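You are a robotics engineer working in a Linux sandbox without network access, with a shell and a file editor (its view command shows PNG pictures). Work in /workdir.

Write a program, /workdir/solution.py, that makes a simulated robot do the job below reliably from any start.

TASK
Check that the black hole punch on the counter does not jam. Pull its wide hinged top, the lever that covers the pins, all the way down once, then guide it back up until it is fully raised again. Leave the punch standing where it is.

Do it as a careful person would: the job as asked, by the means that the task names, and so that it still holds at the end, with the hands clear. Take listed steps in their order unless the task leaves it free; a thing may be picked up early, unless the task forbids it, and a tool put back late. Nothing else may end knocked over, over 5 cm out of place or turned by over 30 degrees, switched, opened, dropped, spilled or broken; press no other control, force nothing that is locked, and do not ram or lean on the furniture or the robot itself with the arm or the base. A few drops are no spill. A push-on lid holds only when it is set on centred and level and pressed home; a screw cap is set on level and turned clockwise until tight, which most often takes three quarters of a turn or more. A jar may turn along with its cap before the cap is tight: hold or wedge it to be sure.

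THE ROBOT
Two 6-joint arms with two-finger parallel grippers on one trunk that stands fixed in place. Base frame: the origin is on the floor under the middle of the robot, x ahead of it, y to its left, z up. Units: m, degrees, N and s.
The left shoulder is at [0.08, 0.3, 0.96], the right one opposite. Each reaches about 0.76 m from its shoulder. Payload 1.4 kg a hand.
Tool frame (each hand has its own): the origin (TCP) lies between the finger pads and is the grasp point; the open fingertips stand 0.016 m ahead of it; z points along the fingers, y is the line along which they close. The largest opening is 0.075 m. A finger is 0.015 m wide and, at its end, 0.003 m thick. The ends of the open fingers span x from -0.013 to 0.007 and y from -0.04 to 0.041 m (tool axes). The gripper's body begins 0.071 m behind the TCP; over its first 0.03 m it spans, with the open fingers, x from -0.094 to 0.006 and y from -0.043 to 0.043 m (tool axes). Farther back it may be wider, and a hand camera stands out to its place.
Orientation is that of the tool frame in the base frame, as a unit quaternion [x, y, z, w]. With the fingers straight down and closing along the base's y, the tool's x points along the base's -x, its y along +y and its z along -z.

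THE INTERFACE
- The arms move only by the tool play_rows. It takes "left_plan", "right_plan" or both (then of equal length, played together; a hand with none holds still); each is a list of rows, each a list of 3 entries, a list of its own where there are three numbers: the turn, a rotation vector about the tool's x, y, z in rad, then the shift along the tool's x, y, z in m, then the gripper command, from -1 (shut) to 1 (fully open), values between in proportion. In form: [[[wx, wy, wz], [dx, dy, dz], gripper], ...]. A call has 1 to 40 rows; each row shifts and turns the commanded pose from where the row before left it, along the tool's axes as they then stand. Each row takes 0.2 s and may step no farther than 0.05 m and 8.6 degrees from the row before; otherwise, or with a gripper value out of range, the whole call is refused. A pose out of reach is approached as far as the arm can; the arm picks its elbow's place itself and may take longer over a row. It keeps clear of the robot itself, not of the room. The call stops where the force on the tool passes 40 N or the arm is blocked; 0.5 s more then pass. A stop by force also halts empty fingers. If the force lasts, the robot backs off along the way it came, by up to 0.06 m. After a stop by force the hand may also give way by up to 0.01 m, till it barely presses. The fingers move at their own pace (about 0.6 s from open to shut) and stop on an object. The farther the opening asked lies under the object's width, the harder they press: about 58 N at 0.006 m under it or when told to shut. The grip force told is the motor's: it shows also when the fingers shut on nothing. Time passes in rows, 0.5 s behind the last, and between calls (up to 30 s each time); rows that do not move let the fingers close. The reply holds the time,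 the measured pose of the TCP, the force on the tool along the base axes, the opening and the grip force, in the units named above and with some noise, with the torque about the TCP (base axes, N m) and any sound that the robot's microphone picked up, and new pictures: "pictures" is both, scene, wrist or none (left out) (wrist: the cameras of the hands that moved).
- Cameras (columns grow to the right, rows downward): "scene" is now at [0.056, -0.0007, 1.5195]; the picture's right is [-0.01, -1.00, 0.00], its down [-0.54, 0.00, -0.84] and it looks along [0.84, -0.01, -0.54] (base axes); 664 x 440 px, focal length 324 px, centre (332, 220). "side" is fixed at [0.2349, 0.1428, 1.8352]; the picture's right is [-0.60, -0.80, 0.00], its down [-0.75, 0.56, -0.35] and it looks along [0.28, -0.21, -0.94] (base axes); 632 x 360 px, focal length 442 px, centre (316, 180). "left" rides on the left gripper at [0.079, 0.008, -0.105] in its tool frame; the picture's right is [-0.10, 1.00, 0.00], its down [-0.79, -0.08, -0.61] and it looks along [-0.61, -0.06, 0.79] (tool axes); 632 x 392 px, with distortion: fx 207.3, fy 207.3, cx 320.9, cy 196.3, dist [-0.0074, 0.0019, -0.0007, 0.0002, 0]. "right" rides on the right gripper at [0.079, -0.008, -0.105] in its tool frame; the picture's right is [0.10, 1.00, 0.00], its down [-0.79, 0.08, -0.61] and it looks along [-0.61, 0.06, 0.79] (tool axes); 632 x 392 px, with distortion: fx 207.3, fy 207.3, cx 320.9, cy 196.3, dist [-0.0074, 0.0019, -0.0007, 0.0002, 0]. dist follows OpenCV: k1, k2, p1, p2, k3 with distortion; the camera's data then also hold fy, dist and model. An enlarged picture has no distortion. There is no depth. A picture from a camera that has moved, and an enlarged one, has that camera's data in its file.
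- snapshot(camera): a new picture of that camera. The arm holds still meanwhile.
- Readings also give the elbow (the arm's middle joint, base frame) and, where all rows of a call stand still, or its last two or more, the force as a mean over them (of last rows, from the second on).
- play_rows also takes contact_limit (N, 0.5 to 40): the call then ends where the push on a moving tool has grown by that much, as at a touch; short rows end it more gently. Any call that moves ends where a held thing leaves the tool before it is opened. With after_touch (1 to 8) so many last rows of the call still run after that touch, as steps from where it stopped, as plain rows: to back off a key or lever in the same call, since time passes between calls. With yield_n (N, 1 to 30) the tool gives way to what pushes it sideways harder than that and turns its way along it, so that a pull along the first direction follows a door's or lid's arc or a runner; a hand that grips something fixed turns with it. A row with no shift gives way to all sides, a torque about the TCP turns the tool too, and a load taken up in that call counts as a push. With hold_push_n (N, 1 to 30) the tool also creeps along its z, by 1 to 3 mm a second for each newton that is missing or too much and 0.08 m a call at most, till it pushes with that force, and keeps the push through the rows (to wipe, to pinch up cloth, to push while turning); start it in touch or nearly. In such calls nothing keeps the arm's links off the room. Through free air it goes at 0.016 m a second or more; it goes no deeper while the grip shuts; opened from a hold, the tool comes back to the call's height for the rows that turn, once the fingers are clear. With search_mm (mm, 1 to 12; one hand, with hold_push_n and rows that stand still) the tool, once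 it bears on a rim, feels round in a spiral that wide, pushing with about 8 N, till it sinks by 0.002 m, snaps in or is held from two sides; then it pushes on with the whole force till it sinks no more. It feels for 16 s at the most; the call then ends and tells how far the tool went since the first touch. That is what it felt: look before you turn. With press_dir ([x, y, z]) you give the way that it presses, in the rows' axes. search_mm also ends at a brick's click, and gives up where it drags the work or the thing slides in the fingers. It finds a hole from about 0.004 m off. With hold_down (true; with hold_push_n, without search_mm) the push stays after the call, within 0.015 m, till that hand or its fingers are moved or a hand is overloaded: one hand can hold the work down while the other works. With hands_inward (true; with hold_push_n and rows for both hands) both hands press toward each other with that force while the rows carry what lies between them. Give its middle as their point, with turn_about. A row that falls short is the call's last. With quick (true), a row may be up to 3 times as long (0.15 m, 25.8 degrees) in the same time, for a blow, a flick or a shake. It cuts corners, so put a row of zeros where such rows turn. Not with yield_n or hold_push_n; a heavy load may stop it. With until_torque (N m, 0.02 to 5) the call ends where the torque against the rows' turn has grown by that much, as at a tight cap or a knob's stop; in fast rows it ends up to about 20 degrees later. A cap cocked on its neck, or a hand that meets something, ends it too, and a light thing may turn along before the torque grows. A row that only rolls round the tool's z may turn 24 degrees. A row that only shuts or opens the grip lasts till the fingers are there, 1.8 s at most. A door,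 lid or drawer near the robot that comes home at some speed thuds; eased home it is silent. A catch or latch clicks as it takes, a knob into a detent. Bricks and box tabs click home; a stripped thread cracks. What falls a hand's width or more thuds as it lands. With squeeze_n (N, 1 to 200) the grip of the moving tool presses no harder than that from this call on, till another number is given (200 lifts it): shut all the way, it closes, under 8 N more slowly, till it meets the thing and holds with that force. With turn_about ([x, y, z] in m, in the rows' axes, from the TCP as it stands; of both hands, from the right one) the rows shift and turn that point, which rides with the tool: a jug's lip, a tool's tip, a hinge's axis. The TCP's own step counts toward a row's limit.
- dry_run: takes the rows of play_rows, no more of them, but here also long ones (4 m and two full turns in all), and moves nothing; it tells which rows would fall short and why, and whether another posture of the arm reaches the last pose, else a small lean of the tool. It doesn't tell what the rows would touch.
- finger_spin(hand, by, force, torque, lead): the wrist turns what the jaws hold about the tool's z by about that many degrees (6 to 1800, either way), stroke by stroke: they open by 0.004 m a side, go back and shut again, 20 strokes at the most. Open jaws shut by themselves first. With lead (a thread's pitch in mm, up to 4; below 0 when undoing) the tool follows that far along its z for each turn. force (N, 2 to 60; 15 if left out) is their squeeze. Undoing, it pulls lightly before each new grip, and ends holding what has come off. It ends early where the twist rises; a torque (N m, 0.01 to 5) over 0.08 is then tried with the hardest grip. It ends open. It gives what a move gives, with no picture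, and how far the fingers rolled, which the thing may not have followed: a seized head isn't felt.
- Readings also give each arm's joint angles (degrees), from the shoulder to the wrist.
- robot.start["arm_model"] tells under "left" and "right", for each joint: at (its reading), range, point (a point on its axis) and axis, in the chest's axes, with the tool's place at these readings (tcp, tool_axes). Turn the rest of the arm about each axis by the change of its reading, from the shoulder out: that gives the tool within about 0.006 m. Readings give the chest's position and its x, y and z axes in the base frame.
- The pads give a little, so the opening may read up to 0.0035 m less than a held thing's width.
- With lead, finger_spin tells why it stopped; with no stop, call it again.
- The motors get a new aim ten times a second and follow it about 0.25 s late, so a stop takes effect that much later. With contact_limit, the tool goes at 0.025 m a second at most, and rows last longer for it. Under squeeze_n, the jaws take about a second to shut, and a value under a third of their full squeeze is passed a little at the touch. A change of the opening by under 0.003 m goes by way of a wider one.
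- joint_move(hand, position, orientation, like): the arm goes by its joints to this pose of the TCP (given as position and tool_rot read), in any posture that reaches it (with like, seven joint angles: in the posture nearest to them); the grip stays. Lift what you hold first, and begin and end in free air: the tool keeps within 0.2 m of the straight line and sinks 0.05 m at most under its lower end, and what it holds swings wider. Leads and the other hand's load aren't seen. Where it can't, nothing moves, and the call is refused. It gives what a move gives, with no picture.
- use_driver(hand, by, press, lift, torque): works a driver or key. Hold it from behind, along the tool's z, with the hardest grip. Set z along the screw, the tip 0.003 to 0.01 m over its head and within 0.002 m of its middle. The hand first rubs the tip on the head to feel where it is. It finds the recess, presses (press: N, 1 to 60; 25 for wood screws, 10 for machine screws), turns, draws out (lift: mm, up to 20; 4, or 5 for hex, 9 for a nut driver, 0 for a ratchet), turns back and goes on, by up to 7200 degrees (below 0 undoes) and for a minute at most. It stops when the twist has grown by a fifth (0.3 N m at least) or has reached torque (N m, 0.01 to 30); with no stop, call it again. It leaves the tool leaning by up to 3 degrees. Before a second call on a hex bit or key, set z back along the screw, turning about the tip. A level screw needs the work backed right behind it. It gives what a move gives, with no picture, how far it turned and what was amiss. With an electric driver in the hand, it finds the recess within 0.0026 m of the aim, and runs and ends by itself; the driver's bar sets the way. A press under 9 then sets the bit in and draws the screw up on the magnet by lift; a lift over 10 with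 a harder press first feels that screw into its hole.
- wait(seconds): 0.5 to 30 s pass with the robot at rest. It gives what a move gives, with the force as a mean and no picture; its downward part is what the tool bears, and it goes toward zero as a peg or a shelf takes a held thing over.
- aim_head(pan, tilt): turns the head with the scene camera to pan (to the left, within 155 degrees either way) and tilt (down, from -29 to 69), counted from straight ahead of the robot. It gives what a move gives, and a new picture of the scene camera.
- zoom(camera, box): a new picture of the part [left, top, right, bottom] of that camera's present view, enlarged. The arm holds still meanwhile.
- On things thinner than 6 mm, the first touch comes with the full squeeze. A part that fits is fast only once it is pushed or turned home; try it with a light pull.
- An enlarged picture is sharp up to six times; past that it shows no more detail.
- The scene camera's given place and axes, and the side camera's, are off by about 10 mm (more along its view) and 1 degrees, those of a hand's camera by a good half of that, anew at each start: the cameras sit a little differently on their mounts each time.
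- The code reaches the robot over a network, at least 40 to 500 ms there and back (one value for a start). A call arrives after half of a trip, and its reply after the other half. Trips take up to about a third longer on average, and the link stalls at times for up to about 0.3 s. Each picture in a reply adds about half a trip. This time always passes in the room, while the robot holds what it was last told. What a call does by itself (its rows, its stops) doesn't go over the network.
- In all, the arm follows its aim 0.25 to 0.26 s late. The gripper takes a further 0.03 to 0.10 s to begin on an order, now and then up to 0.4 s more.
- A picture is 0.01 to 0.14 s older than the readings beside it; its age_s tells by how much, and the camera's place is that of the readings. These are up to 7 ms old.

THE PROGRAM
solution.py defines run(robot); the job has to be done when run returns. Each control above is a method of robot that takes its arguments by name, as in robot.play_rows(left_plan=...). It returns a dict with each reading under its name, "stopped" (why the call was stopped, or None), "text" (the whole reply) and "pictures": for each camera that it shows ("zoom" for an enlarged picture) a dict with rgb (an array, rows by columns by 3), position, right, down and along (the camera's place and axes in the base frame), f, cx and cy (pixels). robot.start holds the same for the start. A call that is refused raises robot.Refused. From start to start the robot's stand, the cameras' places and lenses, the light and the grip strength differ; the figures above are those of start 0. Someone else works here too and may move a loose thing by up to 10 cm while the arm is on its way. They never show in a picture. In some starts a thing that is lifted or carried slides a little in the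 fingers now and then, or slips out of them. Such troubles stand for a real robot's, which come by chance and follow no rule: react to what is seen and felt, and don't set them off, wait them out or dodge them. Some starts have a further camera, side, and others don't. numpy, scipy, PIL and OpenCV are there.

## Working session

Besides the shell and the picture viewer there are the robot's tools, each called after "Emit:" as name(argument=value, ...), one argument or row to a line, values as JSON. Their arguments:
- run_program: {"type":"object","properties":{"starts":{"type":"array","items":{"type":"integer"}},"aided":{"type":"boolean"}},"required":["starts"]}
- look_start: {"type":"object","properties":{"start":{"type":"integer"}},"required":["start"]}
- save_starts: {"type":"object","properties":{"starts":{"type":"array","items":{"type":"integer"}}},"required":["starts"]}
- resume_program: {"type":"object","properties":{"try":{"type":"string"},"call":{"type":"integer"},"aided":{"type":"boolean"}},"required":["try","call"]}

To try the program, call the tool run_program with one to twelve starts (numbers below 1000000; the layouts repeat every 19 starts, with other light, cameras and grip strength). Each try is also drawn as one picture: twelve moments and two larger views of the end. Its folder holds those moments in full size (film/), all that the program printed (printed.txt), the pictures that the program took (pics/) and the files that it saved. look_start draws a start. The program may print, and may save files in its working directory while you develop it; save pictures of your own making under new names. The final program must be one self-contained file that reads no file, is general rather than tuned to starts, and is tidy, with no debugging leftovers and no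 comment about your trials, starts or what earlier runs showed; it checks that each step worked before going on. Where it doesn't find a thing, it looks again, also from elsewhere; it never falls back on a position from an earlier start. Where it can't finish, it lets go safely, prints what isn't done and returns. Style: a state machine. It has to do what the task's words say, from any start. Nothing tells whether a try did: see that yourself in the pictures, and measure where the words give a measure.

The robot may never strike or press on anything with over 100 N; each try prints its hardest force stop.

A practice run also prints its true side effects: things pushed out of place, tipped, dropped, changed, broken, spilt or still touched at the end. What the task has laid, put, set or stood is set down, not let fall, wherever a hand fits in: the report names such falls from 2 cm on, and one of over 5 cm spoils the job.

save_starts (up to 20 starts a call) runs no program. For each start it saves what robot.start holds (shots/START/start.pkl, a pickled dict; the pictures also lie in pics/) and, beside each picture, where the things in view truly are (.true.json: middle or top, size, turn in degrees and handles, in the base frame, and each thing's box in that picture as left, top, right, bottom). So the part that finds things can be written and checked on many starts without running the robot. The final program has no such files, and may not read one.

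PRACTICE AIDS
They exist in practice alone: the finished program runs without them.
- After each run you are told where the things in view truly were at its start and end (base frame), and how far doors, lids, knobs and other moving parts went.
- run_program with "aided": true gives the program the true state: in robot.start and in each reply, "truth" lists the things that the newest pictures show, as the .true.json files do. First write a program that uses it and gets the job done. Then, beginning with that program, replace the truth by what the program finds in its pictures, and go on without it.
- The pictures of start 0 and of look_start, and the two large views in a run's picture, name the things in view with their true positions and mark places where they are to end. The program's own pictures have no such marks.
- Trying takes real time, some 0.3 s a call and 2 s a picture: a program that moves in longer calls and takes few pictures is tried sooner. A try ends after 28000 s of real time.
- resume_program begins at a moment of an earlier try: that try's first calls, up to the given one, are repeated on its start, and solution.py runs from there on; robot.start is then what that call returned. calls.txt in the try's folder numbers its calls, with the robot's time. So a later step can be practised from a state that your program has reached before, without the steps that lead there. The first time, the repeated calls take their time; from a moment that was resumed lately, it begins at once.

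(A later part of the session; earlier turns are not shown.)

```bash
cd /workdir && cat mk.sh && wc -l src/*.py && cat src/c_main.py
```

```text
cd /workdir; cat src/a_vision.py src/b_arm.py src/c_main.py "$@" > solution.py
  255 src/a_vision.py
  143 src/b_arm.py
  374 src/c_main.py
  772 total


# ---------------------------------------------------------------- the job

GRIP_SPOT = np.array([-0.039, -0.037])       # upper fingertip on the lever, near a corner of its free edge
GRIP_DEEPER = 0.004                          # farther along the edge it holds better, but strains the arm more
GRIP_SKEW = np.radians(21)                   # the fingers point this much from along the hinge toward it
GRIP_PLAY = 0.006
APPROACH_OPENING = 0.04
CLEARANCE = 0.011
SQUEEZE = 9.0
HOVER, NEAR, CLOSE = 0.08, 0.035, 0.018      # heights of the tip over the lever

TOUCH_FORCE = 2.0                            # the lever's spring holds this much without giving way
SPRING_FORCE = 10.0                          # and about this much at the end of its stroke
PULL_FORCES = (13.5, 16.0, 19.0)             # tried in turn until the lever is down
HOLD_FORCE = 11.5                            # keeps it there
EASE_FORCE = 7.0                             # under a lighter load the grip would squeeze the corner out
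LIFT_FORCES = (1.0, 2.0, 3.0)                # tried in turn if the lever stays behind
FORWARD_SHARE = 0.45                         # of the downward force, pushes the corner into the fingers
STROKE_ROLL = np.radians(24)                 # keeps the upper pad on the lever's very edge
STROKE_PITCH = np.radians(8)                 # the fingers get steeper as their tips sink
BRACE = np.radians([0, 1.2, -1.6, 0, 0, 0])  # at the stop the elbow eases off, while the shoulder bears on

GOOD_FIT, SURE_FIT = 0.75, 0.88
DOWN_FROM = FULL_STROKE - np.radians(2)
THUD_FROM = FULL_STROKE / 4
UP_TO = np.radians(1.5)
ON_SPOT = 0.011
IN_PLACE = 0.025
MOVED, TURNED = 0.06, np.radians(14)         # more than the arm's readings can be off
SEARCHES = ((20, (0.95, 1.0, 1.05)), (70, np.linspace(0.8, 1.2, 5)), (200, np.geomspace(0.6, 1.7, 12)))
HEAD_SWEEP = ((0, 40), (40, 40), (-40, 40), (0, 60), (0, 20), (80, 40), (-80, 40))
MOST_VISITS = 6


class Unfinished(Exception):
    """The job cannot go on."""


def stroke_share(force):
    """How far down the lever is expected under that force."""
    return np.interp(force, (TOUCH_FORCE, SPRING_FORCE), (0, 1))


def is_up(angle):
    return angle is not None and angle < UP_TO


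class Job:
    """A state machine: each state is a method that does one step, checks it and names the next."""

    def __init__(self, robot):
        self.robot = robot
        self.arms = [Arm(robot, hand) for hand in ("right", "left")]
        self.arm = None           # the arm at work
        self.offsets = {}         # for each hand, the correction of its camera's place
        self.punch = None         # the punch's state as last seen
        self.place = None         # where it was seen before it was touched
        self.level = None         # its axes, as it stands on the counter
        self.spot = None          # where on it the tip belongs
        self.pitch = None         # how steeply the fingers can point down there
        self.aim = None           # where the tip is sent to; once it grips, its spot on the raised lever
        self.load = None          # while it works the lever: downward force, forward force, share of the brace
        self.pulled = self.guided = False

    # ---- looking

    def wide_views(self):
        if self.punch is None:
            yield View(self.robot.start["pictures"]["scene"])
        for pan, tilt in HEAD_SWEEP:
            yield View(self.robot.aim_head(pan=pan, tilt=tilt)["pictures"]["scene"])
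        if "side" in self.robot.start["pictures"]:
            yield View(self.robot.snapshot(camera="side")["pictures"]["side"])

    def look_closely(self, guess):
        """Turns the head to a guessed punch and fits it in an enlarged picture."""
        way = guess[:3] - self.robot.start["pictures"]["scene"]["position"]
        pan, tilt = np.degrees([np.arctan2(way[1], way[0]), np.arctan2(-way[2], np.hypot(*way[:2]))])
        reply = self.robot.aim_head(pan=float(np.clip(pan, -150, 150)), tilt=float(np.clip(tilt, -25, 68)))
        view = View(reply["pictures"]["scene"])
        half = view.size / 8
        middle = np.clip(view.pixels(guess[:3] + 0.03 * UP), half, view.size - half)
        box = np.r_[middle - half, middle + half].astype(int).tolist()
        view = View(self.robot.zoom(camera="scene", box=box)["pictures"]["zoom"])
        _, state = view.match(punch_shape, guess, 80, (0.92, 0.96, 1.0, 1.04, 1.08))
        return view.fit(punch_shape, state, [0.05, 0.05, 0.05, 0.2, 0.01, 0.01, 0.01], 10)

    def look_by_hand(self, angle=0.0):
        """Finds the punch anew in the hand's newest picture, with the lever near that angle.
        Tells whether it is seen."""
        arm = self.arm
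        tcp, axes = arm.pose(arm.reply)
        view = View(arm.reply["pictures"][arm.hand])
        view.origin -= axes @ self.offsets[arm.hand]
        fingers = view.silhouette([piece @ axes.T + tcp for piece in finger_shape(arm.width)])
        view.hidden = cv2.dilate(fingers, np.ones((7, 7), np.uint8))
        view.hidden[int(view.pixels(tcp + axes @ FINGER_ROOT)[1]):] = 1
        fits = []
        for span, depths in SEARCHES:
            _, guess = view.match(punch_shape, np.r_[self.punch[:6], angle], span, depths)
            fits.append(view.fit(punch_shape, guess, [0.02, 0.02, 0.02, 0.06, 0.06, 0.06, 0.1], 10))
            if fits[-1][0] > SURE_FIT:
                break
        share, state = max(fits, key=lambda fit: fit[0])
        if share > GOOD_FIT:
            self.punch = state
        return share > GOOD_FIT

    def way(self, angle=0.0):
        """From the tip to its spot on the lever at that angle, as the hand has just seen it."""
        tip = self.arm.tip_of(*self.arm.pose(self.arm.reply))
        return self.level @ (swing(self.spot, angle) - (tip - self.punch[:3]) @ attitude(self.punch))

    def has_slid(self):
        return np.hypot(*self.way(self.punch[6])[:2]) > ON_SPOT

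    def seeming_turn(self):
        """The rotation vector from the punch as it was found to the punch as the hand sees it."""
        return Rotation.from_matrix(attitude(self.punch) @ self.level.T).as_rotvec()

    # ---- working the lever

    def depth(self):
        """How far the spot lies from the lever's side, along the fingers."""
        return (LEVER_HALF_WIDTH - abs(self.spot[0])) / np.cos(GRIP_SKEW)

    def standoff(self, height):
        """From the spot to a place that high, so far back that the lower finger sinks past the lever's side."""
        back = max(self.depth() + CLEARANCE - APPROACH_OPENING * np.sin(self.pitch), 0) + 0.5 * max(height - NEAR, 0)
        return height * UP - back * np.array([np.cos(self.arm.heading), np.sin(self.arm.heading), 0])

    def on_lever(self, share):
        """The posture that holds the lever at that share of its stroke."""
        tip = self.aim + self.level @ (swing(self.spot, share * FULL_STROKE) - self.spot)
        return self.arm.posture(tip, FINGER_PITCH + share * STROKE_PITCH, max(2 * share - 1, 0) * STROKE_ROLL)

    def leg(self, rows, down, forward=None, brace=0.0):
        """The steps that follow the lever along its arc while the load goes over to this one."""
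        start, self.load = self.load, (down, FORWARD_SHARE * down if forward is None else forward, brace)
        return [(self.arm.pressing(self.on_lever(stroke_share(down)), down, forward) + brace * BRACE, self.arm.grip)
                for down, forward, brace in np.linspace(start, self.load, rows + 1)[1:]]

    def stroke(self, steps):
        """Plays the steps, and aims anew in case the punch has crept. Gives the lever's angle as
        seen then; None if it isn't seen."""
        self.arm.follow(steps, pictures="wrist")
        if not self.look_by_hand(stroke_share(self.load[0]) * FULL_STROKE):
            return None
        self.aim[:2] = (self.arm.tip_at(self.arm.joints) + self.way())[:2]
        return self.punch[6]

    def raise_lever(self):
        """Lets the lever rise slowly between the fingers, and lifts it lightly if it stays behind.
        Tells whether it came to the top with the fingers still on it."""
        steps = self.leg(2, self.load[0]) + self.leg(6, min(self.load[0], EASE_FORCE))
        self.arm.squeezing, self.arm.opening = False, self.arm.width + GRIP_PLAY
        angle = self.stroke(steps + self.leg(16, 0.0) + self.leg(2, 0.0))
        for force in LIFT_FORCES:
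            if not is_up(angle):
                angle = self.stroke(self.leg(3, -force) + self.leg(2, -force))
        self.load = None
        return is_up(angle) and not self.has_slid()

    def let_go(self):
        """Takes the load off, opens the fingers and draws them out, back and up."""
        arm = self.arm
        if self.load and self.load[0] > TOUCH_FORCE:
            self.raise_lever()
        arm.squeezing, arm.opening = False, APPROACH_OPENING
        arm.glide(arm.command, rows=1)
        self.aim = arm.tip_at(arm.joints) + self.standoff(NEAR) - 0.03 * arm.pose(arm.reply)[1][:, 2]
        arm.glide(arm.posture(self.aim), rows=8, pictures="wrist")

    def draw_back(self):
        self.arm.glide(READY, rows=14)
        self.arm.pin()

    # ---- states

    def find(self):
        for view in self.wide_views():
            for _, guess in punch_candidates(view)[:4]:
                share, state = self.look_closely(guess)
                if share > GOOD_FIT:
                    self.punch = state
                    self.level = Rotation.from_rotvec(state[3] * UP).as_matrix()
                    return self.choose_hand
        raise Unfinished("the punch is not to be seen")

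    def choose_hand(self):
        """Takes the hand and the corner of the lever with force enough and the straightest wrist."""
        options = []
        for arm in self.arms:
            for side in (1, -1):
                spot = lever_top(*GRIP_SPOT * (side, 1))
                arm.upper, arm.heading = side, self.punch[3] + np.pi / 2 - side * (np.pi / 2 - GRIP_SKEW)
                point = self.punch[:3] + self.level @ spot
                if arm.reaches(point):
                    joints = arm.posture(point)
                    cost = (1 + abs(joints[4] - READY[4])) / min(arm.steady_force(joints), HOLD_FORCE)
                    options.append((cost, arm, side, arm.heading, spot))
        if not options:
            raise Unfinished("neither hand reaches the lever")
        _, self.arm, self.arm.upper, self.arm.heading, self.spot = min(options, key=lambda option: option[0])
        self.pitch = self.arm.pitch_at(self.punch[:3] + self.level @ self.spot)
        self.draw_back()
        return self.reach if self.arm.hand in self.offsets else self.calibrate

    def calibrate(self):
        """Learns from the sight of its own fingers how the hand's camera sits on its mount."""
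        arm, reply = self.arm, self.robot.start
        for roll in np.radians([45, -45, 90, 0]):
            offset = finger_offset(View(reply["pictures"][arm.hand]), *arm.pose(reply), reply[arm.hand + "_width"])
            if offset is not None:
                self.offsets[arm.hand] = offset
                return self.reach
            arm.glide(np.r_[READY[:5], roll], pictures="wrist")
            reply = arm.reply
        raise Unfinished("the hand's camera doesn't show the fingers")

    def reach(self):
        self.arm.opening = APPROACH_OPENING
        self.aim = self.punch[:3] + self.level @ self.spot + self.standoff(HOVER)
        self.arm.glide(self.arm.posture(self.aim), squeeze_n=SQUEEZE, pictures="wrist")
        return self.align

    def align(self):
        """Steers the tip by the hand's camera to just over its spot, unless the punch has been moved far."""
        arm = self.arm
        for _ in range(10):
            if not self.look_by_hand():
                break
            way = self.way()
            miss = np.hypot(*(way + self.standoff(NEAR))[:2])
            if miss > MOVED or np.linalg.norm(self.seeming_turn()) > TURNED or not arm.reaches(self.aim + way):
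                break
            if miss < 0.004 and -way[2] < (NEAR + CLOSE) / 2:
                self.aim = arm.tip_at(arm.joints) + way
                self.place = self.punch[:3]
                return self.choose_depth
            self.aim += way + self.standoff(CLOSE if miss < 0.01 else NEAR)
            arm.glide(arm.posture(self.aim), pictures="wrist")
        return self.start_over

    def choose_depth(self):
        """Takes a deeper hold as far as the arm has force to spare. That depends on how far the
        hand's pitch is misread, which shows as a seeming lean of the level punch."""
        self.arm.misread = self.seeming_turn() @ self.arm.chain(self.arm.joints)[3][1]
        deeper = np.interp(self.arm.steady_force(self.on_lever(1.0)) - HOLD_FORCE, (-1.5, 0.5), (0, GRIP_DEEPER))
        spot = lever_top(self.spot[0] + self.arm.upper * deeper, self.spot[1])
        self.aim, self.spot = self.aim + self.level @ (spot - self.spot), spot
        return self.touch

    def touch(self):
        """Rests the upper finger on the lever, with the lower one under its edge."""
        arm = self.arm
        for tolerance in (0.003, 0.003, 0.004, 0.004):
            arm.glide(arm.pressing(arm.posture(self.aim), TOUCH_FORCE), pictures="wrist")
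            if not self.look_by_hand() or np.linalg.norm(self.way()) > 0.012:
                break
            if np.hypot(*self.way()[:2]) < tolerance:
                self.aim[2] = arm.tip_at(arm.joints)[2]
                return self.grip
            self.aim[:2] += 0.8 * self.way()[:2]
            arm.glide(arm.posture(self.aim + CLOSE * UP))
        return self.try_again

    def grip(self):
        """Brings the lower finger up to the lever and squeezes lightly. The opening tells whether
        the corner lies as deep between the slanted pads as it should."""
        arm = self.arm
        arm.opening = width = self.depth() * np.sin(self.pitch) + LEVER_THICKNESS * np.cos(self.pitch)
        centred = arm.pressing(arm.posture(self.aim), TOUCH_FORCE)
        arm.opening = width + GRIP_PLAY
        arm.glide(centred, rows=3, rest=0)
        arm.squeezing = True
        arm.glide(centred, rows=4)
        if abs(arm.width - width) > 0.005:
            return self.try_again
        arm.opening = arm.width
        self.aim, self.load = arm.tip_at(arm.joints), (TOUCH_FORCE, 0.0, 0.0)
        return self.pull

    def pull(self):
        """Pulls the lever down onto its stop. It is there if it is heard to arrive, or if it is seen
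        at the end of its stroke both before and after a harder pull. Fingers that slide before
        that take a new hold."""
        steady, seen_down = min(self.arm.steady_force(self.on_lever(1.0)), HOLD_FORCE), 0
        for force in PULL_FORCES:
            steps = self.leg(12, force) + self.leg(4, force, wrist_relief(force))
            steps += self.leg(1 + int(force - steady), steady, wrist_relief(steady), min(HOLD_FORCE - steady, 1))
            angle = self.stroke(steps)
            heard = "thud" in self.arm.reply["text"] and (angle is None or angle > THUD_FROM)
            seen_down += angle is not None and angle > DOWN_FROM
            if heard or seen_down == 2:
                self.pulled = True
                return self.guide_up
            if angle is not None and not seen_down and self.has_slid():
                return self.try_again
        raise Unfinished("the lever doesn't go all the way down; it may be jammed")

    def guide_up(self):
        self.guided = self.raise_lever()
        return self.release

    def release(self):
        self.let_go()
        return self.verify

    def verify(self):
        """Sees that the lever stays up by itself and that the punch stands where it stood."""
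        for _ in range(3):
            if self.look_by_hand() and is_up(self.punch[6]):
                if np.hypot(*(self.punch[:2] - self.place[:2])) > IN_PLACE:
                    raise Unfinished("the punch has not stayed in its place")
                if not self.guided:
                    raise Unfinished("the lever is up again, but its spring raised it the last of the way")
                return self.finish
            self.aim += CLOSE * UP
            self.arm.glide(self.arm.posture(self.aim), pictures="wrist")
        self.guided = False
        raise Unfinished("the lever is not seen fully raised; it may be jammed")

    def finish(self):
        self.arm.glide(READY)
        print("The lever went all the way down and is fully raised again: the punch does not jam.")

    def try_again(self):
        self.let_go()
        return self.start_over

    def start_over(self):
        self.arm.glide(self.arm.posture(self.arm.tip_at(self.arm.joints) + self.standoff(HOVER)))
        self.arm.glide(READY)
        return self.find

    # ---- running

    def after_stop(self, state):
        """A stop takes the load off the arm. A lever that has been down is not pulled again."""
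        self.load = None
        self.pulled |= state == self.pull and "thud" in self.arm.reply["text"]
        return self.release if self.pulled else self.try_again

    def give_up(self, reason):
        for _ in range(2 if self.arm else 0):
            with suppress(Stopped, self.robot.Refused):
                if not np.allclose(self.arm.command[:5], READY[:5], atol=0.2):
                    self.let_go()
                    self.arm.glide(READY)
                break
            self.load = None
        steps = {"pulling the lever all the way down": self.pulled, "guiding it all the way back up": self.guided}
        print(f"Not finished: {reason}.", *(f"Not done: {step}." for step, done in steps.items() if not done))

    def run(self):
        state, visits = self.find, Counter()
        try:
            while state:
                visits[state] += 1
                if visits[state] > MOST_VISITS:
                    raise Unfinished("the hand gets no good hold of the lever")
                try:
                    state = state()
                except Stopped:
                    state = self.after_stop(state)
        except (Unfinished, self.robot.Refused) as reason:
            self.give_up(reason)


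def run(robot):
    Job(robot).run()
```

```bash
cd /workdir && cat src/a_vision.py
```

```text
"""Checks a hole punch: grips its lever, pulls it all the way down once and guides it back up."""

from collections import Counter
from contextlib import suppress

import cv2
import numpy as np
from scipy.ndimage import map_coordinates
from scipy.optimize import least_squares
from scipy.spatial.transform import Rotation

# ---------------------------------------------------------------- shapes
# A shape is a list of convex pieces, each an array of corners. Punch frame: origin under the
# middle of the base, x along the hinge, y from the lever's free edge to the hinge, z up.
# A state places a shape: [x, y, z, yaw, lean about y, lean about x, lever angle or opening].

HINGE = np.array([0.0, 0.029, 0.034])
LEVER_HALF_WIDTH = 0.054
LEVER_THICKNESS = 0.0085  # with its crown
FREE_EDGE_Y = -0.0437
HINGE_EDGE_Y = 0.0307
FULL_STROKE = np.radians(16.0)


def rounded_box(half_x, y0, y1, z0, z1, corner, bevel):
    rings = ((bevel, z0), (0, z0 + bevel), (0, z1 - bevel), (0.3 * bevel, z1 - 0.3 * bevel), (bevel, z1))
    return np.array([[sx * (half_x - corner + (corner - inset) * np.cos(a)), y + sy * (corner - inset) * np.sin(a), z]
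                     for inset, z in rings
                     for sx in (-1, 1)
                     for sy, y in ((-1, y0 + corner), (1, y1 - corner))
                     for a in np.radians([0, 30, 60, 90])])


def lever_top(x, y):
    """The point of the raised lever's upper face over (x, y)."""
    s = (y - HINGE_EDGE_Y) / (FREE_EDGE_Y - HINGE_EDGE_Y)
    arch = 4 * s * (1 - s) * (0.0087 - 0.0052 * s)
    crown = 0.0029 * (1 - (x / LEVER_HALF_WIDTH) ** 2)
    return np.stack([x, y, 0.0386 + 0.0328 * s + arch + crown], -1)


def lever_rib(s):
    """The lever's cross-section at the share s of the way from the hinge to the free edge."""
    across = np.linspace(-1, 1, 7)
    edge = FREE_EDGE_Y - 0.0034 * (1 - across ** 2)
    top = lever_top(across * LEVER_HALF_WIDTH, HINGE_EDGE_Y + s * (edge - HINGE_EDGE_Y))
    return np.vstack([top, top - (0.0045 + 0.0014 * s) * np.array([0, 0.276, 0.961])])


def between(ribs):
    return [np.vstack(pair) for pair in zip(ribs, ribs[1:])]


def swing(points, angle):
    """Where points of the lever are when it is pressed down by that angle."""
    return Rotation.from_rotvec([angle, 0, 0]).apply(points - HINGE) + HINGE


PUNCH_BODY = [rounded_box(0.058, -0.0525, 0.0525, 0.0, 0.0147, 0.0096, 0.0015),
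              rounded_box(0.0517, 0.0, 0.044, 0.012, 0.0373, 0.0035, 0.0035)]
PUNCH_LEVER = between([lever_rib(s) for s in np.linspace(0, 1, 7)])

# Cross-sections of a finger in the tool frame: z, its two ends in x, inner face, outer face.
FINGER_RIBS = ((0.016, 0.0053, -0.0067, -0.0006, 0.0022),
               (-0.0073, 0.0054, -0.0254, -0.0003, 0.0059),
               (-0.056, 0.0057, -0.076, 0.0041, 0.0253))
FINGER_END = np.array([0.0, 0.0, 0.016])
FINGER_WAIST = np.array([0.006, 0.0, -0.034])
FINGER_ROOT = np.array([0.006, 0.0, -0.05])


def punch_shape(angle):
    return PUNCH_BODY + [swing(piece, angle) for piece in PUNCH_LEVER]


def finger_shape(opening):
    return [piece for side in (-1, 1) for piece in between(
        [np.array([[x, side * (opening / 2 + y), z] for x in (x0, x1) for y in (inner, outer)])
         for z, x0, x1, inner, outer in FINGER_RIBS])]


def attitude(state):
    return Rotation.from_euler("zyx", state[3:6]).as_matrix()


def placed(shape, state):
    turn = attitude(state)
    return [piece @ turn.T + state[:3] for piece in shape(state[6])]


# ---------------------------------------------------------------- seeing

class View:
    """A picture with its camera, in which dark shapes are found by their outline."""

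    def __init__(self, picture):
        self.origin = np.array(picture["position"], float)
        self.axes = np.array([picture[name] for name in ("right", "down", "along")], float)
        self.f = float(picture["f"])
        self.centre = np.array([picture["cx"], picture["cy"]], float)
        light = np.asarray(picture["rgb"]).max(2).astype(np.float32)
        if picture.get("dist") is not None:
            ideal = np.array([[self.f, 0, self.centre[0]], [0, self.f, self.centre[1]], [0, 0, 1]])
            lens = ideal.copy()
            lens[1, 1] = picture.get("fy", self.f)
            maps = cv2.initUndistortRectifyMap(lens, np.array(picture["dist"], float), None, ideal,
                                               light.shape[::-1], cv2.CV_32FC1)
            light = cv2.remap(light, *maps, cv2.INTER_LINEAR, borderMode=cv2.BORDER_REPLICATE)
        self.light = cv2.GaussianBlur(light, (0, 0), 0.8)
        self.size = np.array(light.shape[::-1])
        self.dark = np.clip((0.7 - self.light / np.percentile(self.light, 60)) / 0.25, 0, 1).astype(np.float32)
        self.hidden = np.zeros(light.shape, np.uint8)

    def depth(self, points):
        return (points - self.origin) @ self.axes[2]

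    def pixels(self, points):
        local = (points - self.origin) @ self.axes.T
        return self.centre + self.f * local[..., :2] / np.maximum(local[..., 2:], 0.01)

    def point(self, pixel, depth):
        return self.origin + depth * np.append((pixel - self.centre) / self.f, 1) @ self.axes

    def shows(self, pixels, margin):
        return ((pixels >= margin) & (pixels < self.size - margin)).all(-1)

    def silhouette(self, pieces):
        mask = np.zeros(self.light.shape, np.uint8)
        for piece in pieces:
            cv2.fillConvexPoly(mask, cv2.convexHull(np.round(16 * self.pixels(piece)).astype(np.int32)), 1, shift=4)
        return mask

    def outline(self, pieces):
        """Samples of the visible outline: the two corners each lies between, its share of the
        way from one to the other, its pixel and the outward normal there."""
        samples, first = [], 0
        for piece in pieces:
            corners = self.pixels(piece)
            a = cv2.convexHull(corners.astype(np.float32), returnPoints=False).ravel()
            b = np.roll(a, -1)
            sides = corners[b] - corners[a]
            lengths = np.linalg.norm(sides, axis=1)
            ends = np.append(0, np.cumsum(lengths))
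            along = np.arange(1.0, ends[-1], max(2.0, ends[-1] / 150))
            k = np.searchsorted(ends, along) - 1
            share = (along - ends[k]) / lengths[k]
            samples.append(np.c_[first + a[k], first + b[k], share, corners[a[k]] + share[:, None] * sides[k],
                                 sides[k, 1] / lengths[k], -sides[k, 0] / lengths[k]])
            first += len(piece)
        samples = np.vstack(samples)
        samples = samples[self.shows(samples[:, 3:5], 5)]
        u, v = np.round(samples[:, 3:5] + 2 * samples[:, 5:]).astype(int).T
        samples = samples[(self.silhouette(pieces) | self.hidden)[v, u] == 0]
        return samples[:, :2].astype(int), samples[:, 2:3], samples[:, 3:5], samples[:, 5:]

    def edges(self, pixels, normals, reach):
        """How far along each normal the picture steps from dark to light, and whether it does."""
        steps = np.arange(-reach - 1.5, reach + 1.6, 0.5)
        line = pixels[:, None] + steps[:, None] * normals[:, None]
        light = map_coordinates(self.light, [line[..., 1], line[..., 0]], order=1, mode="nearest")
        rise = light[:, 6:] - light[:, :-6]
        best, each = rise.argmax(1), np.arange(len(pixels))
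        peak = np.clip(rise - 0.6 * rise[each, best, None], 0, None)
        peak *= np.abs(np.arange(rise.shape[1]) - best[:, None]) <= 4
        return peak @ steps[3:-3] / (peak.sum(1) + 1e-9), rise[each, best] > 0.25 * light[each, best] + 4

    def match(self, shape, guess, span, depths):
        """Shifts a shape by up to span pixels, at these multiples of its distance, to where the
        picture is dark inside it and light around it. Gives a score up to 1, and the state."""
        best = (0.0, guess)
        pieces = placed(shape, guess)
        middle = np.vstack(pieces).mean(0)
        dark = np.pad((self.dark - 0.5) * (1 - self.hidden), span)
        for factor in depths:
            mask = self.silhouette([piece + (factor - 1) * (middle - self.origin) for piece in pieces])
            mask &= 1 - self.hidden
            area = cv2.countNonZero(mask)
            rim = 2 * int(1 + np.sqrt(area) / 12) + 1
            grown = cv2.dilate(mask, np.ones((rim, rim), np.uint8)) & (1 - self.hidden)
            ring = grown - mask
            if area < 100 or not ring.any():
                continue
            x, y, w, h = cv2.boundingRect(grown)
            box = np.s_[y:y + h, x:x + w]
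            template = (mask[box] / area - ring[box] / cv2.countNonZero(ring)).astype(np.float32)
            scores = cv2.matchTemplate(dark[y:y + h + 2 * span, x:x + w + 2 * span], template, cv2.TM_CCORR)
            _, score, _, shift = cv2.minMaxLoc(scores)
            if score > best[0]:
                moved = self.point(self.pixels(middle) + shift - span, factor * self.depth(middle))
                best = (score, np.r_[guess[:3] + moved - middle, guess[3:]])
        return best

    def fit(self, shape, guess, spread, reach):
        """Pulls a shape's outline onto the edges within reach pixels; spread tells how far each
        part of the state may be off. Gives the share of the outline that fits, and the state."""
        state, spread = np.array(guess, float), np.array(spread)
        for reach in np.geomspace(reach, 2.5, 9):
            pieces = placed(shape, state)
            ends, share, pixels, normals = self.outline(pieces)
            if len(pixels) < 30:
                return 0.0, state
            gaps, found = self.edges(pixels, normals, reach)
            corners = self.pixels(np.vstack(pieces))
            slopes = []
            for nudge in np.diag(1e-3 * spread):
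                moves = (self.pixels(np.vstack(placed(shape, state + nudge))) - corners) / 1e-3
                slopes.append((((1 - share) * moves[ends[:, 0]] + share * moves[ends[:, 1]]) * normals).sum(1))
            slopes, misses = np.array(slopes), gaps
            for scale in (reach, reach / 2, reach / 4, reach / 4):
                weighted = slopes * found / (scale ** 2 + misses ** 2) / 4
                step = np.linalg.solve(weighted @ slopes.T + np.eye(7), weighted @ gaps + (guess - state) / spread)
                misses = gaps - step @ slopes
            state += step * spread
        size = np.ptp(corners, axis=0).max()
        return np.mean(found & (np.abs(misses) < 0.5 + size / 250)), state

    def dark_spots(self, smallest, largest):
        """The middles and radii of the dark patches with a radius in that range, in pixels."""
        solid = cv2.morphologyEx((self.dark > 0.5).astype(np.uint8), cv2.MORPH_CLOSE, np.ones((5, 5), np.uint8))
        radii = cv2.distanceTransform(solid, cv2.DIST_L2, 5)
        while True:
            _, radius, _, pixel = cv2.minMaxLoc(radii)
            if radius < smallest:
                return
            if radius <= largest:
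                yield np.array(pixel, float), radius
            cv2.circle(radii, pixel, int(2 * radius), 0, -1)


def punch_candidates(view):
    """The dark things in a wide view that could be the punch, the likeliest first."""
    found = []
    for pixel, radius in view.dark_spots(0.05 * view.f / 1.4, 0.06 * view.f / 0.35):
        foot = view.point(pixel, 0.052 * view.f / radius) - [0, 0, 0.03]
        if not view.shows(pixel, radius) or np.hypot(*foot[:2]) > 1.3:
            continue
        turns = [view.match(punch_shape, np.r_[foot, yaw, 0, 0, 0], int(radius), (0.85, 0.95, 1.05, 1.17))
                 for yaw in np.radians(np.arange(-180, 180, 20))]
        turns = sorted((turn for turn in turns if turn[0] > 0.55), key=lambda turn: -turn[0])
        fits = [view.fit(punch_shape, state, [0.05, 0.05, 0.05, 0.3, 0.01, 0.01, 0.01], 4) for _, state in turns[:5]]
        found += sorted(fits, key=lambda fit: -fit[0])[:2]
    return sorted((fit for fit in found if fit[0] > 0.4), key=lambda fit: -fit[0])


def finger_offset(view, tcp, axes, opening):
    """How far the fingers appear from where the hand camera's stated place puts them, in the
    tool's axes; None if the picture doesn't show them well."""
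    view.origin, view.axes = (view.origin - tcp) @ axes, view.axes @ axes
    state = np.r_[np.zeros(6), opening]
    for span in (32, 4):
        view.hidden[:] = 0
        view.hidden[int(view.pixels(state[:3] + FINGER_WAIST)[1]):] = 1
        _, state = view.match(finger_shape, state, span, 1 + np.linspace(-1, 1, 7) * span / 300)
        share, state = view.fit(finger_shape, state, [0.01, 0.01, 0.01, 0.008, 0.008, 0.008, 1e-4], 5)
    return state[:3] + attitude(state) @ FINGER_END - FINGER_END if share > 0.7 else None
```

```bash
cd /workdir && cat src/b_arm.py
```

```text
# ---------------------------------------------------------------- moving

UP = np.array([0.0, 0.0, 1.0])
FULL_OPENING = 0.075
STIFFNESS = np.array([80.0, 80.0, 80.0, 10.0, 10.0, 10.0])  # N m per radian of lag, shoulder to wrist
READY = np.radians([0, -8, 102, 46, 90, 0])                 # hand drawn back, above counter height
STRAIGHTEST_ELBOW = np.radians(33)
FINGER_PITCH, LEAST_PITCH = np.radians([46, 15])
JOINT_MARGIN = np.radians(3)
LAG_ALLOWED = 0.044      # a move that ends farther from its command may count as blocked;
LAG_PER_NEWTON = 0.004   # under load it may lag more,
LAG_PER_RADIAN = 0.11    # and less where the hand truly points higher than it reads


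class Stopped(Exception):
    """A move ended before its last row."""


def wrist_relief(down):
    """The push along the arm that spares the soft wrist under that downward force; with any more,
    the punch slides away."""
    return np.minimum(0.72 * down, 7.8)


class Arm:
    """One arm, moved in joint space. Rows are relative, so it keeps track of its own command.
    It works with one finger over the other: upper is the side of the tool's y that is on top,
    heading the way the fingers point, and the tip is the end of the upper finger."""

    def __init__(self, robot, hand):
        self.robot, self.hand, self.reply = robot, hand, robot.start
        model = robot.start["arm_model"][hand]
        chest, chest_axes = np.array(robot.start["chest position"]), np.array(robot.start["chest axes"])
        self.real = [i for i, axis in enumerate(model["axis"]) if any(axis)]
        self.home = np.radians(model["at"])[self.real]
        self.lowest, self.highest = np.radians(model["range"])[self.real].T
        self.pivots = np.array(model["point"])[self.real] @ chest_axes + chest
        self.spindles = np.array(model["axis"])[self.real] @ chest_axes
        self.home_tcp = np.array(model["tcp"]) @ chest_axes + chest
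        self.home_axes = Rotation.from_matrix((np.array(model["tool_axes"]) @ chest_axes).T).as_matrix()
        self.command = self.home.copy()
        self.opening, self.squeezing = FULL_OPENING, False
        self.upper, self.heading = 1, 0.0
        self.misread = 0.0  # how much higher the hand truly points than it reads

    @property
    def joints(self):
        return np.radians(self.reply[self.hand + "_joint angles"])[self.real]

    @property
    def width(self):
        return self.reply[self.hand + "_width"]

    @property
    def grip(self):
        return -1.0 if self.squeezing else 2 * self.opening / FULL_OPENING - 1

    def pose(self, reply):
        return np.array(reply[self.hand + "_position"]), Rotation.from_quat(reply[self.hand + "_tool_rot"]).as_matrix()

    def chain(self, joints):
        """The TCP, the tool's axes (as columns), and a point and the direction of each joint's axis."""
        turn, shift, pivots, spindles = np.eye(3), np.zeros(3), [], []
        steps = Rotation.from_rotvec(self.spindles * (joints - self.home)[:, None]).as_matrix()
        for pivot, spindle, step in zip(self.pivots, self.spindles, steps):
            pivots.append(turn @ pivot + shift)
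            spindles.append(turn @ spindle)
            shift = shift + turn @ (pivot - step @ pivot)
            turn = turn @ step
        return turn @ self.home_tcp + shift, turn @ self.home_axes, np.array(pivots), np.array(spindles)

    def tip_of(self, tcp, axes):
        return tcp + axes @ (FINGER_END + [0, self.upper * self.opening / 2, 0])

    def tip_at(self, joints):
        return self.tip_of(*self.chain(joints)[:2])

    def posture(self, tip, pitch=FINGER_PITCH, roll=0.0):
        """The joints that bring the tip nearest to that point, with the fingers pitched down as far
        as the reach allows and rolled about their length as far as the wrist allows."""
        def misses(joints):
            tcp, axes = self.chain(joints)[:2]
            x, y, z = Rotation.from_rotvec(-self.heading * UP).apply(axes.T)
            return np.r_[20 * (self.tip_of(tcp, axes) - tip),
                         np.arctan2(z[1], z[0]),
                         min(pitch + np.arcsin(z[2]), 10 * (joints[2] - STRAIGHTEST_ELBOW)),
                         min(roll - np.arctan2(x[2], self.upper * y[2]),
                             self.highest[5] - JOINT_MARGIN - abs(joints[5]))]

        way = tip - self.pivots[0]
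        mirror = np.sign(self.spindles[0, 2])
        guess = np.r_[mirror * np.arctan2(way[1], way[0]), np.radians([45, 50, 35, 90, 90 * mirror * self.upper])]
        return np.clip(least_squares(misses, guess, method="lm").x, self.lowest, self.highest)

    def pitch_at(self, tip):
        return -np.arcsin(self.chain(self.posture(tip))[1][2, 2])

    def reaches(self, tip):
        return np.linalg.norm(self.tip_at(self.posture(tip)) - tip) < 0.005 and self.pitch_at(tip) > LEAST_PITCH

    def pressing(self, joints, down, forward=0.0):
        """The command with which the soft joints, standing at these angles, give these forces at the tip."""
        _, _, pivots, spindles = self.chain(joints)
        force = forward * np.cross(spindles[1], UP) - down * UP
        return joints + np.cross(spindles, self.tip_at(joints) - pivots) @ force / STIFFNESS

    def steady_force(self, joints):
        """The greatest downward force with which a move can end without the arm counting as blocked."""
        forces, strains = np.arange(0, 21, 2), []
        for load in zip(forces, wrist_relief(forces)):
            lag = self.chain(self.pressing(joints, *load))[0] - self.chain(joints)[0]
            strains.append(np.linalg.norm(lag) - LAG_PER_NEWTON * np.linalg.norm(load))
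        return np.interp(LAG_ALLOWED - LAG_PER_RADIAN * self.misread, np.maximum.accumulate(strains), forces)

    def follow(self, steps, **options):
        """Plays one row for each step: a posture and a gripper command."""
        postures, grips = zip(*steps)
        poses = [self.chain(joints)[:2] for joints in (self.command, *postures)]
        rows = [[Rotation.from_matrix(axes.T @ new_axes).as_rotvec().tolist(), ((new_tcp - tcp) @ axes).tolist(), grip]
                for (tcp, axes), (new_tcp, new_axes), grip in zip(poses, poses[1:], grips)]
        self.reply = self.robot.play_rows(**{self.hand + "_plan": rows}, **options)
        self.arrive(postures[-1])

    def glide(self, goal, rows=6, rest=2, **options):
        """Eases over to the goal in at least so many rows, and rests there."""
        rows = int(np.clip(np.degrees(np.linalg.norm(goal - self.command)) / 5, rows, 40 - rest))
        shares = np.append(0.5 - 0.5 * np.cos(np.linspace(0, np.pi, rows + 1)[1:]), np.ones(rest))
        self.follow([(self.command + share * (goal - self.command), self.grip) for share in shares], **options)

    def pin(self):
        """Sets the robot's commanded pose to the one kept here. For free air only."""
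        tcp, axes = self.chain(self.command)[:2]
        self.reply = self.robot.joint_move(hand=self.hand, position=tcp.tolist(),
                                           orientation=Rotation.from_matrix(axes).as_quat().tolist())
        self.arrive(self.command)

    def arrive(self, goal):
        if self.reply["stopped"]:
            self.command = self.joints
            raise Stopped(self.reply["stopped"])
        self.command = goal
```

```bash
cd /workdir && bash mk.sh && python -m pyflakes solution.py 2>&1 | head; python -c "
import ast;s=open('solution.py').read();ast.parse(s)
print(max(len(l) for l in s.splitlines()), len(s.splitlines()))"; grep -n "open(\|print(\|truth\|pickle\|imwrite" solution.py; cp -r src src_v4
```

```text
python3.13: No module named pyflakes
119 772
726:        print("The lever went all the way down and is fully raised again: the punch does not jam.")
754:        print(f"Not finished: {reason}.", *(f"Not done: {step}." for step, done in steps.items() if not done))
```

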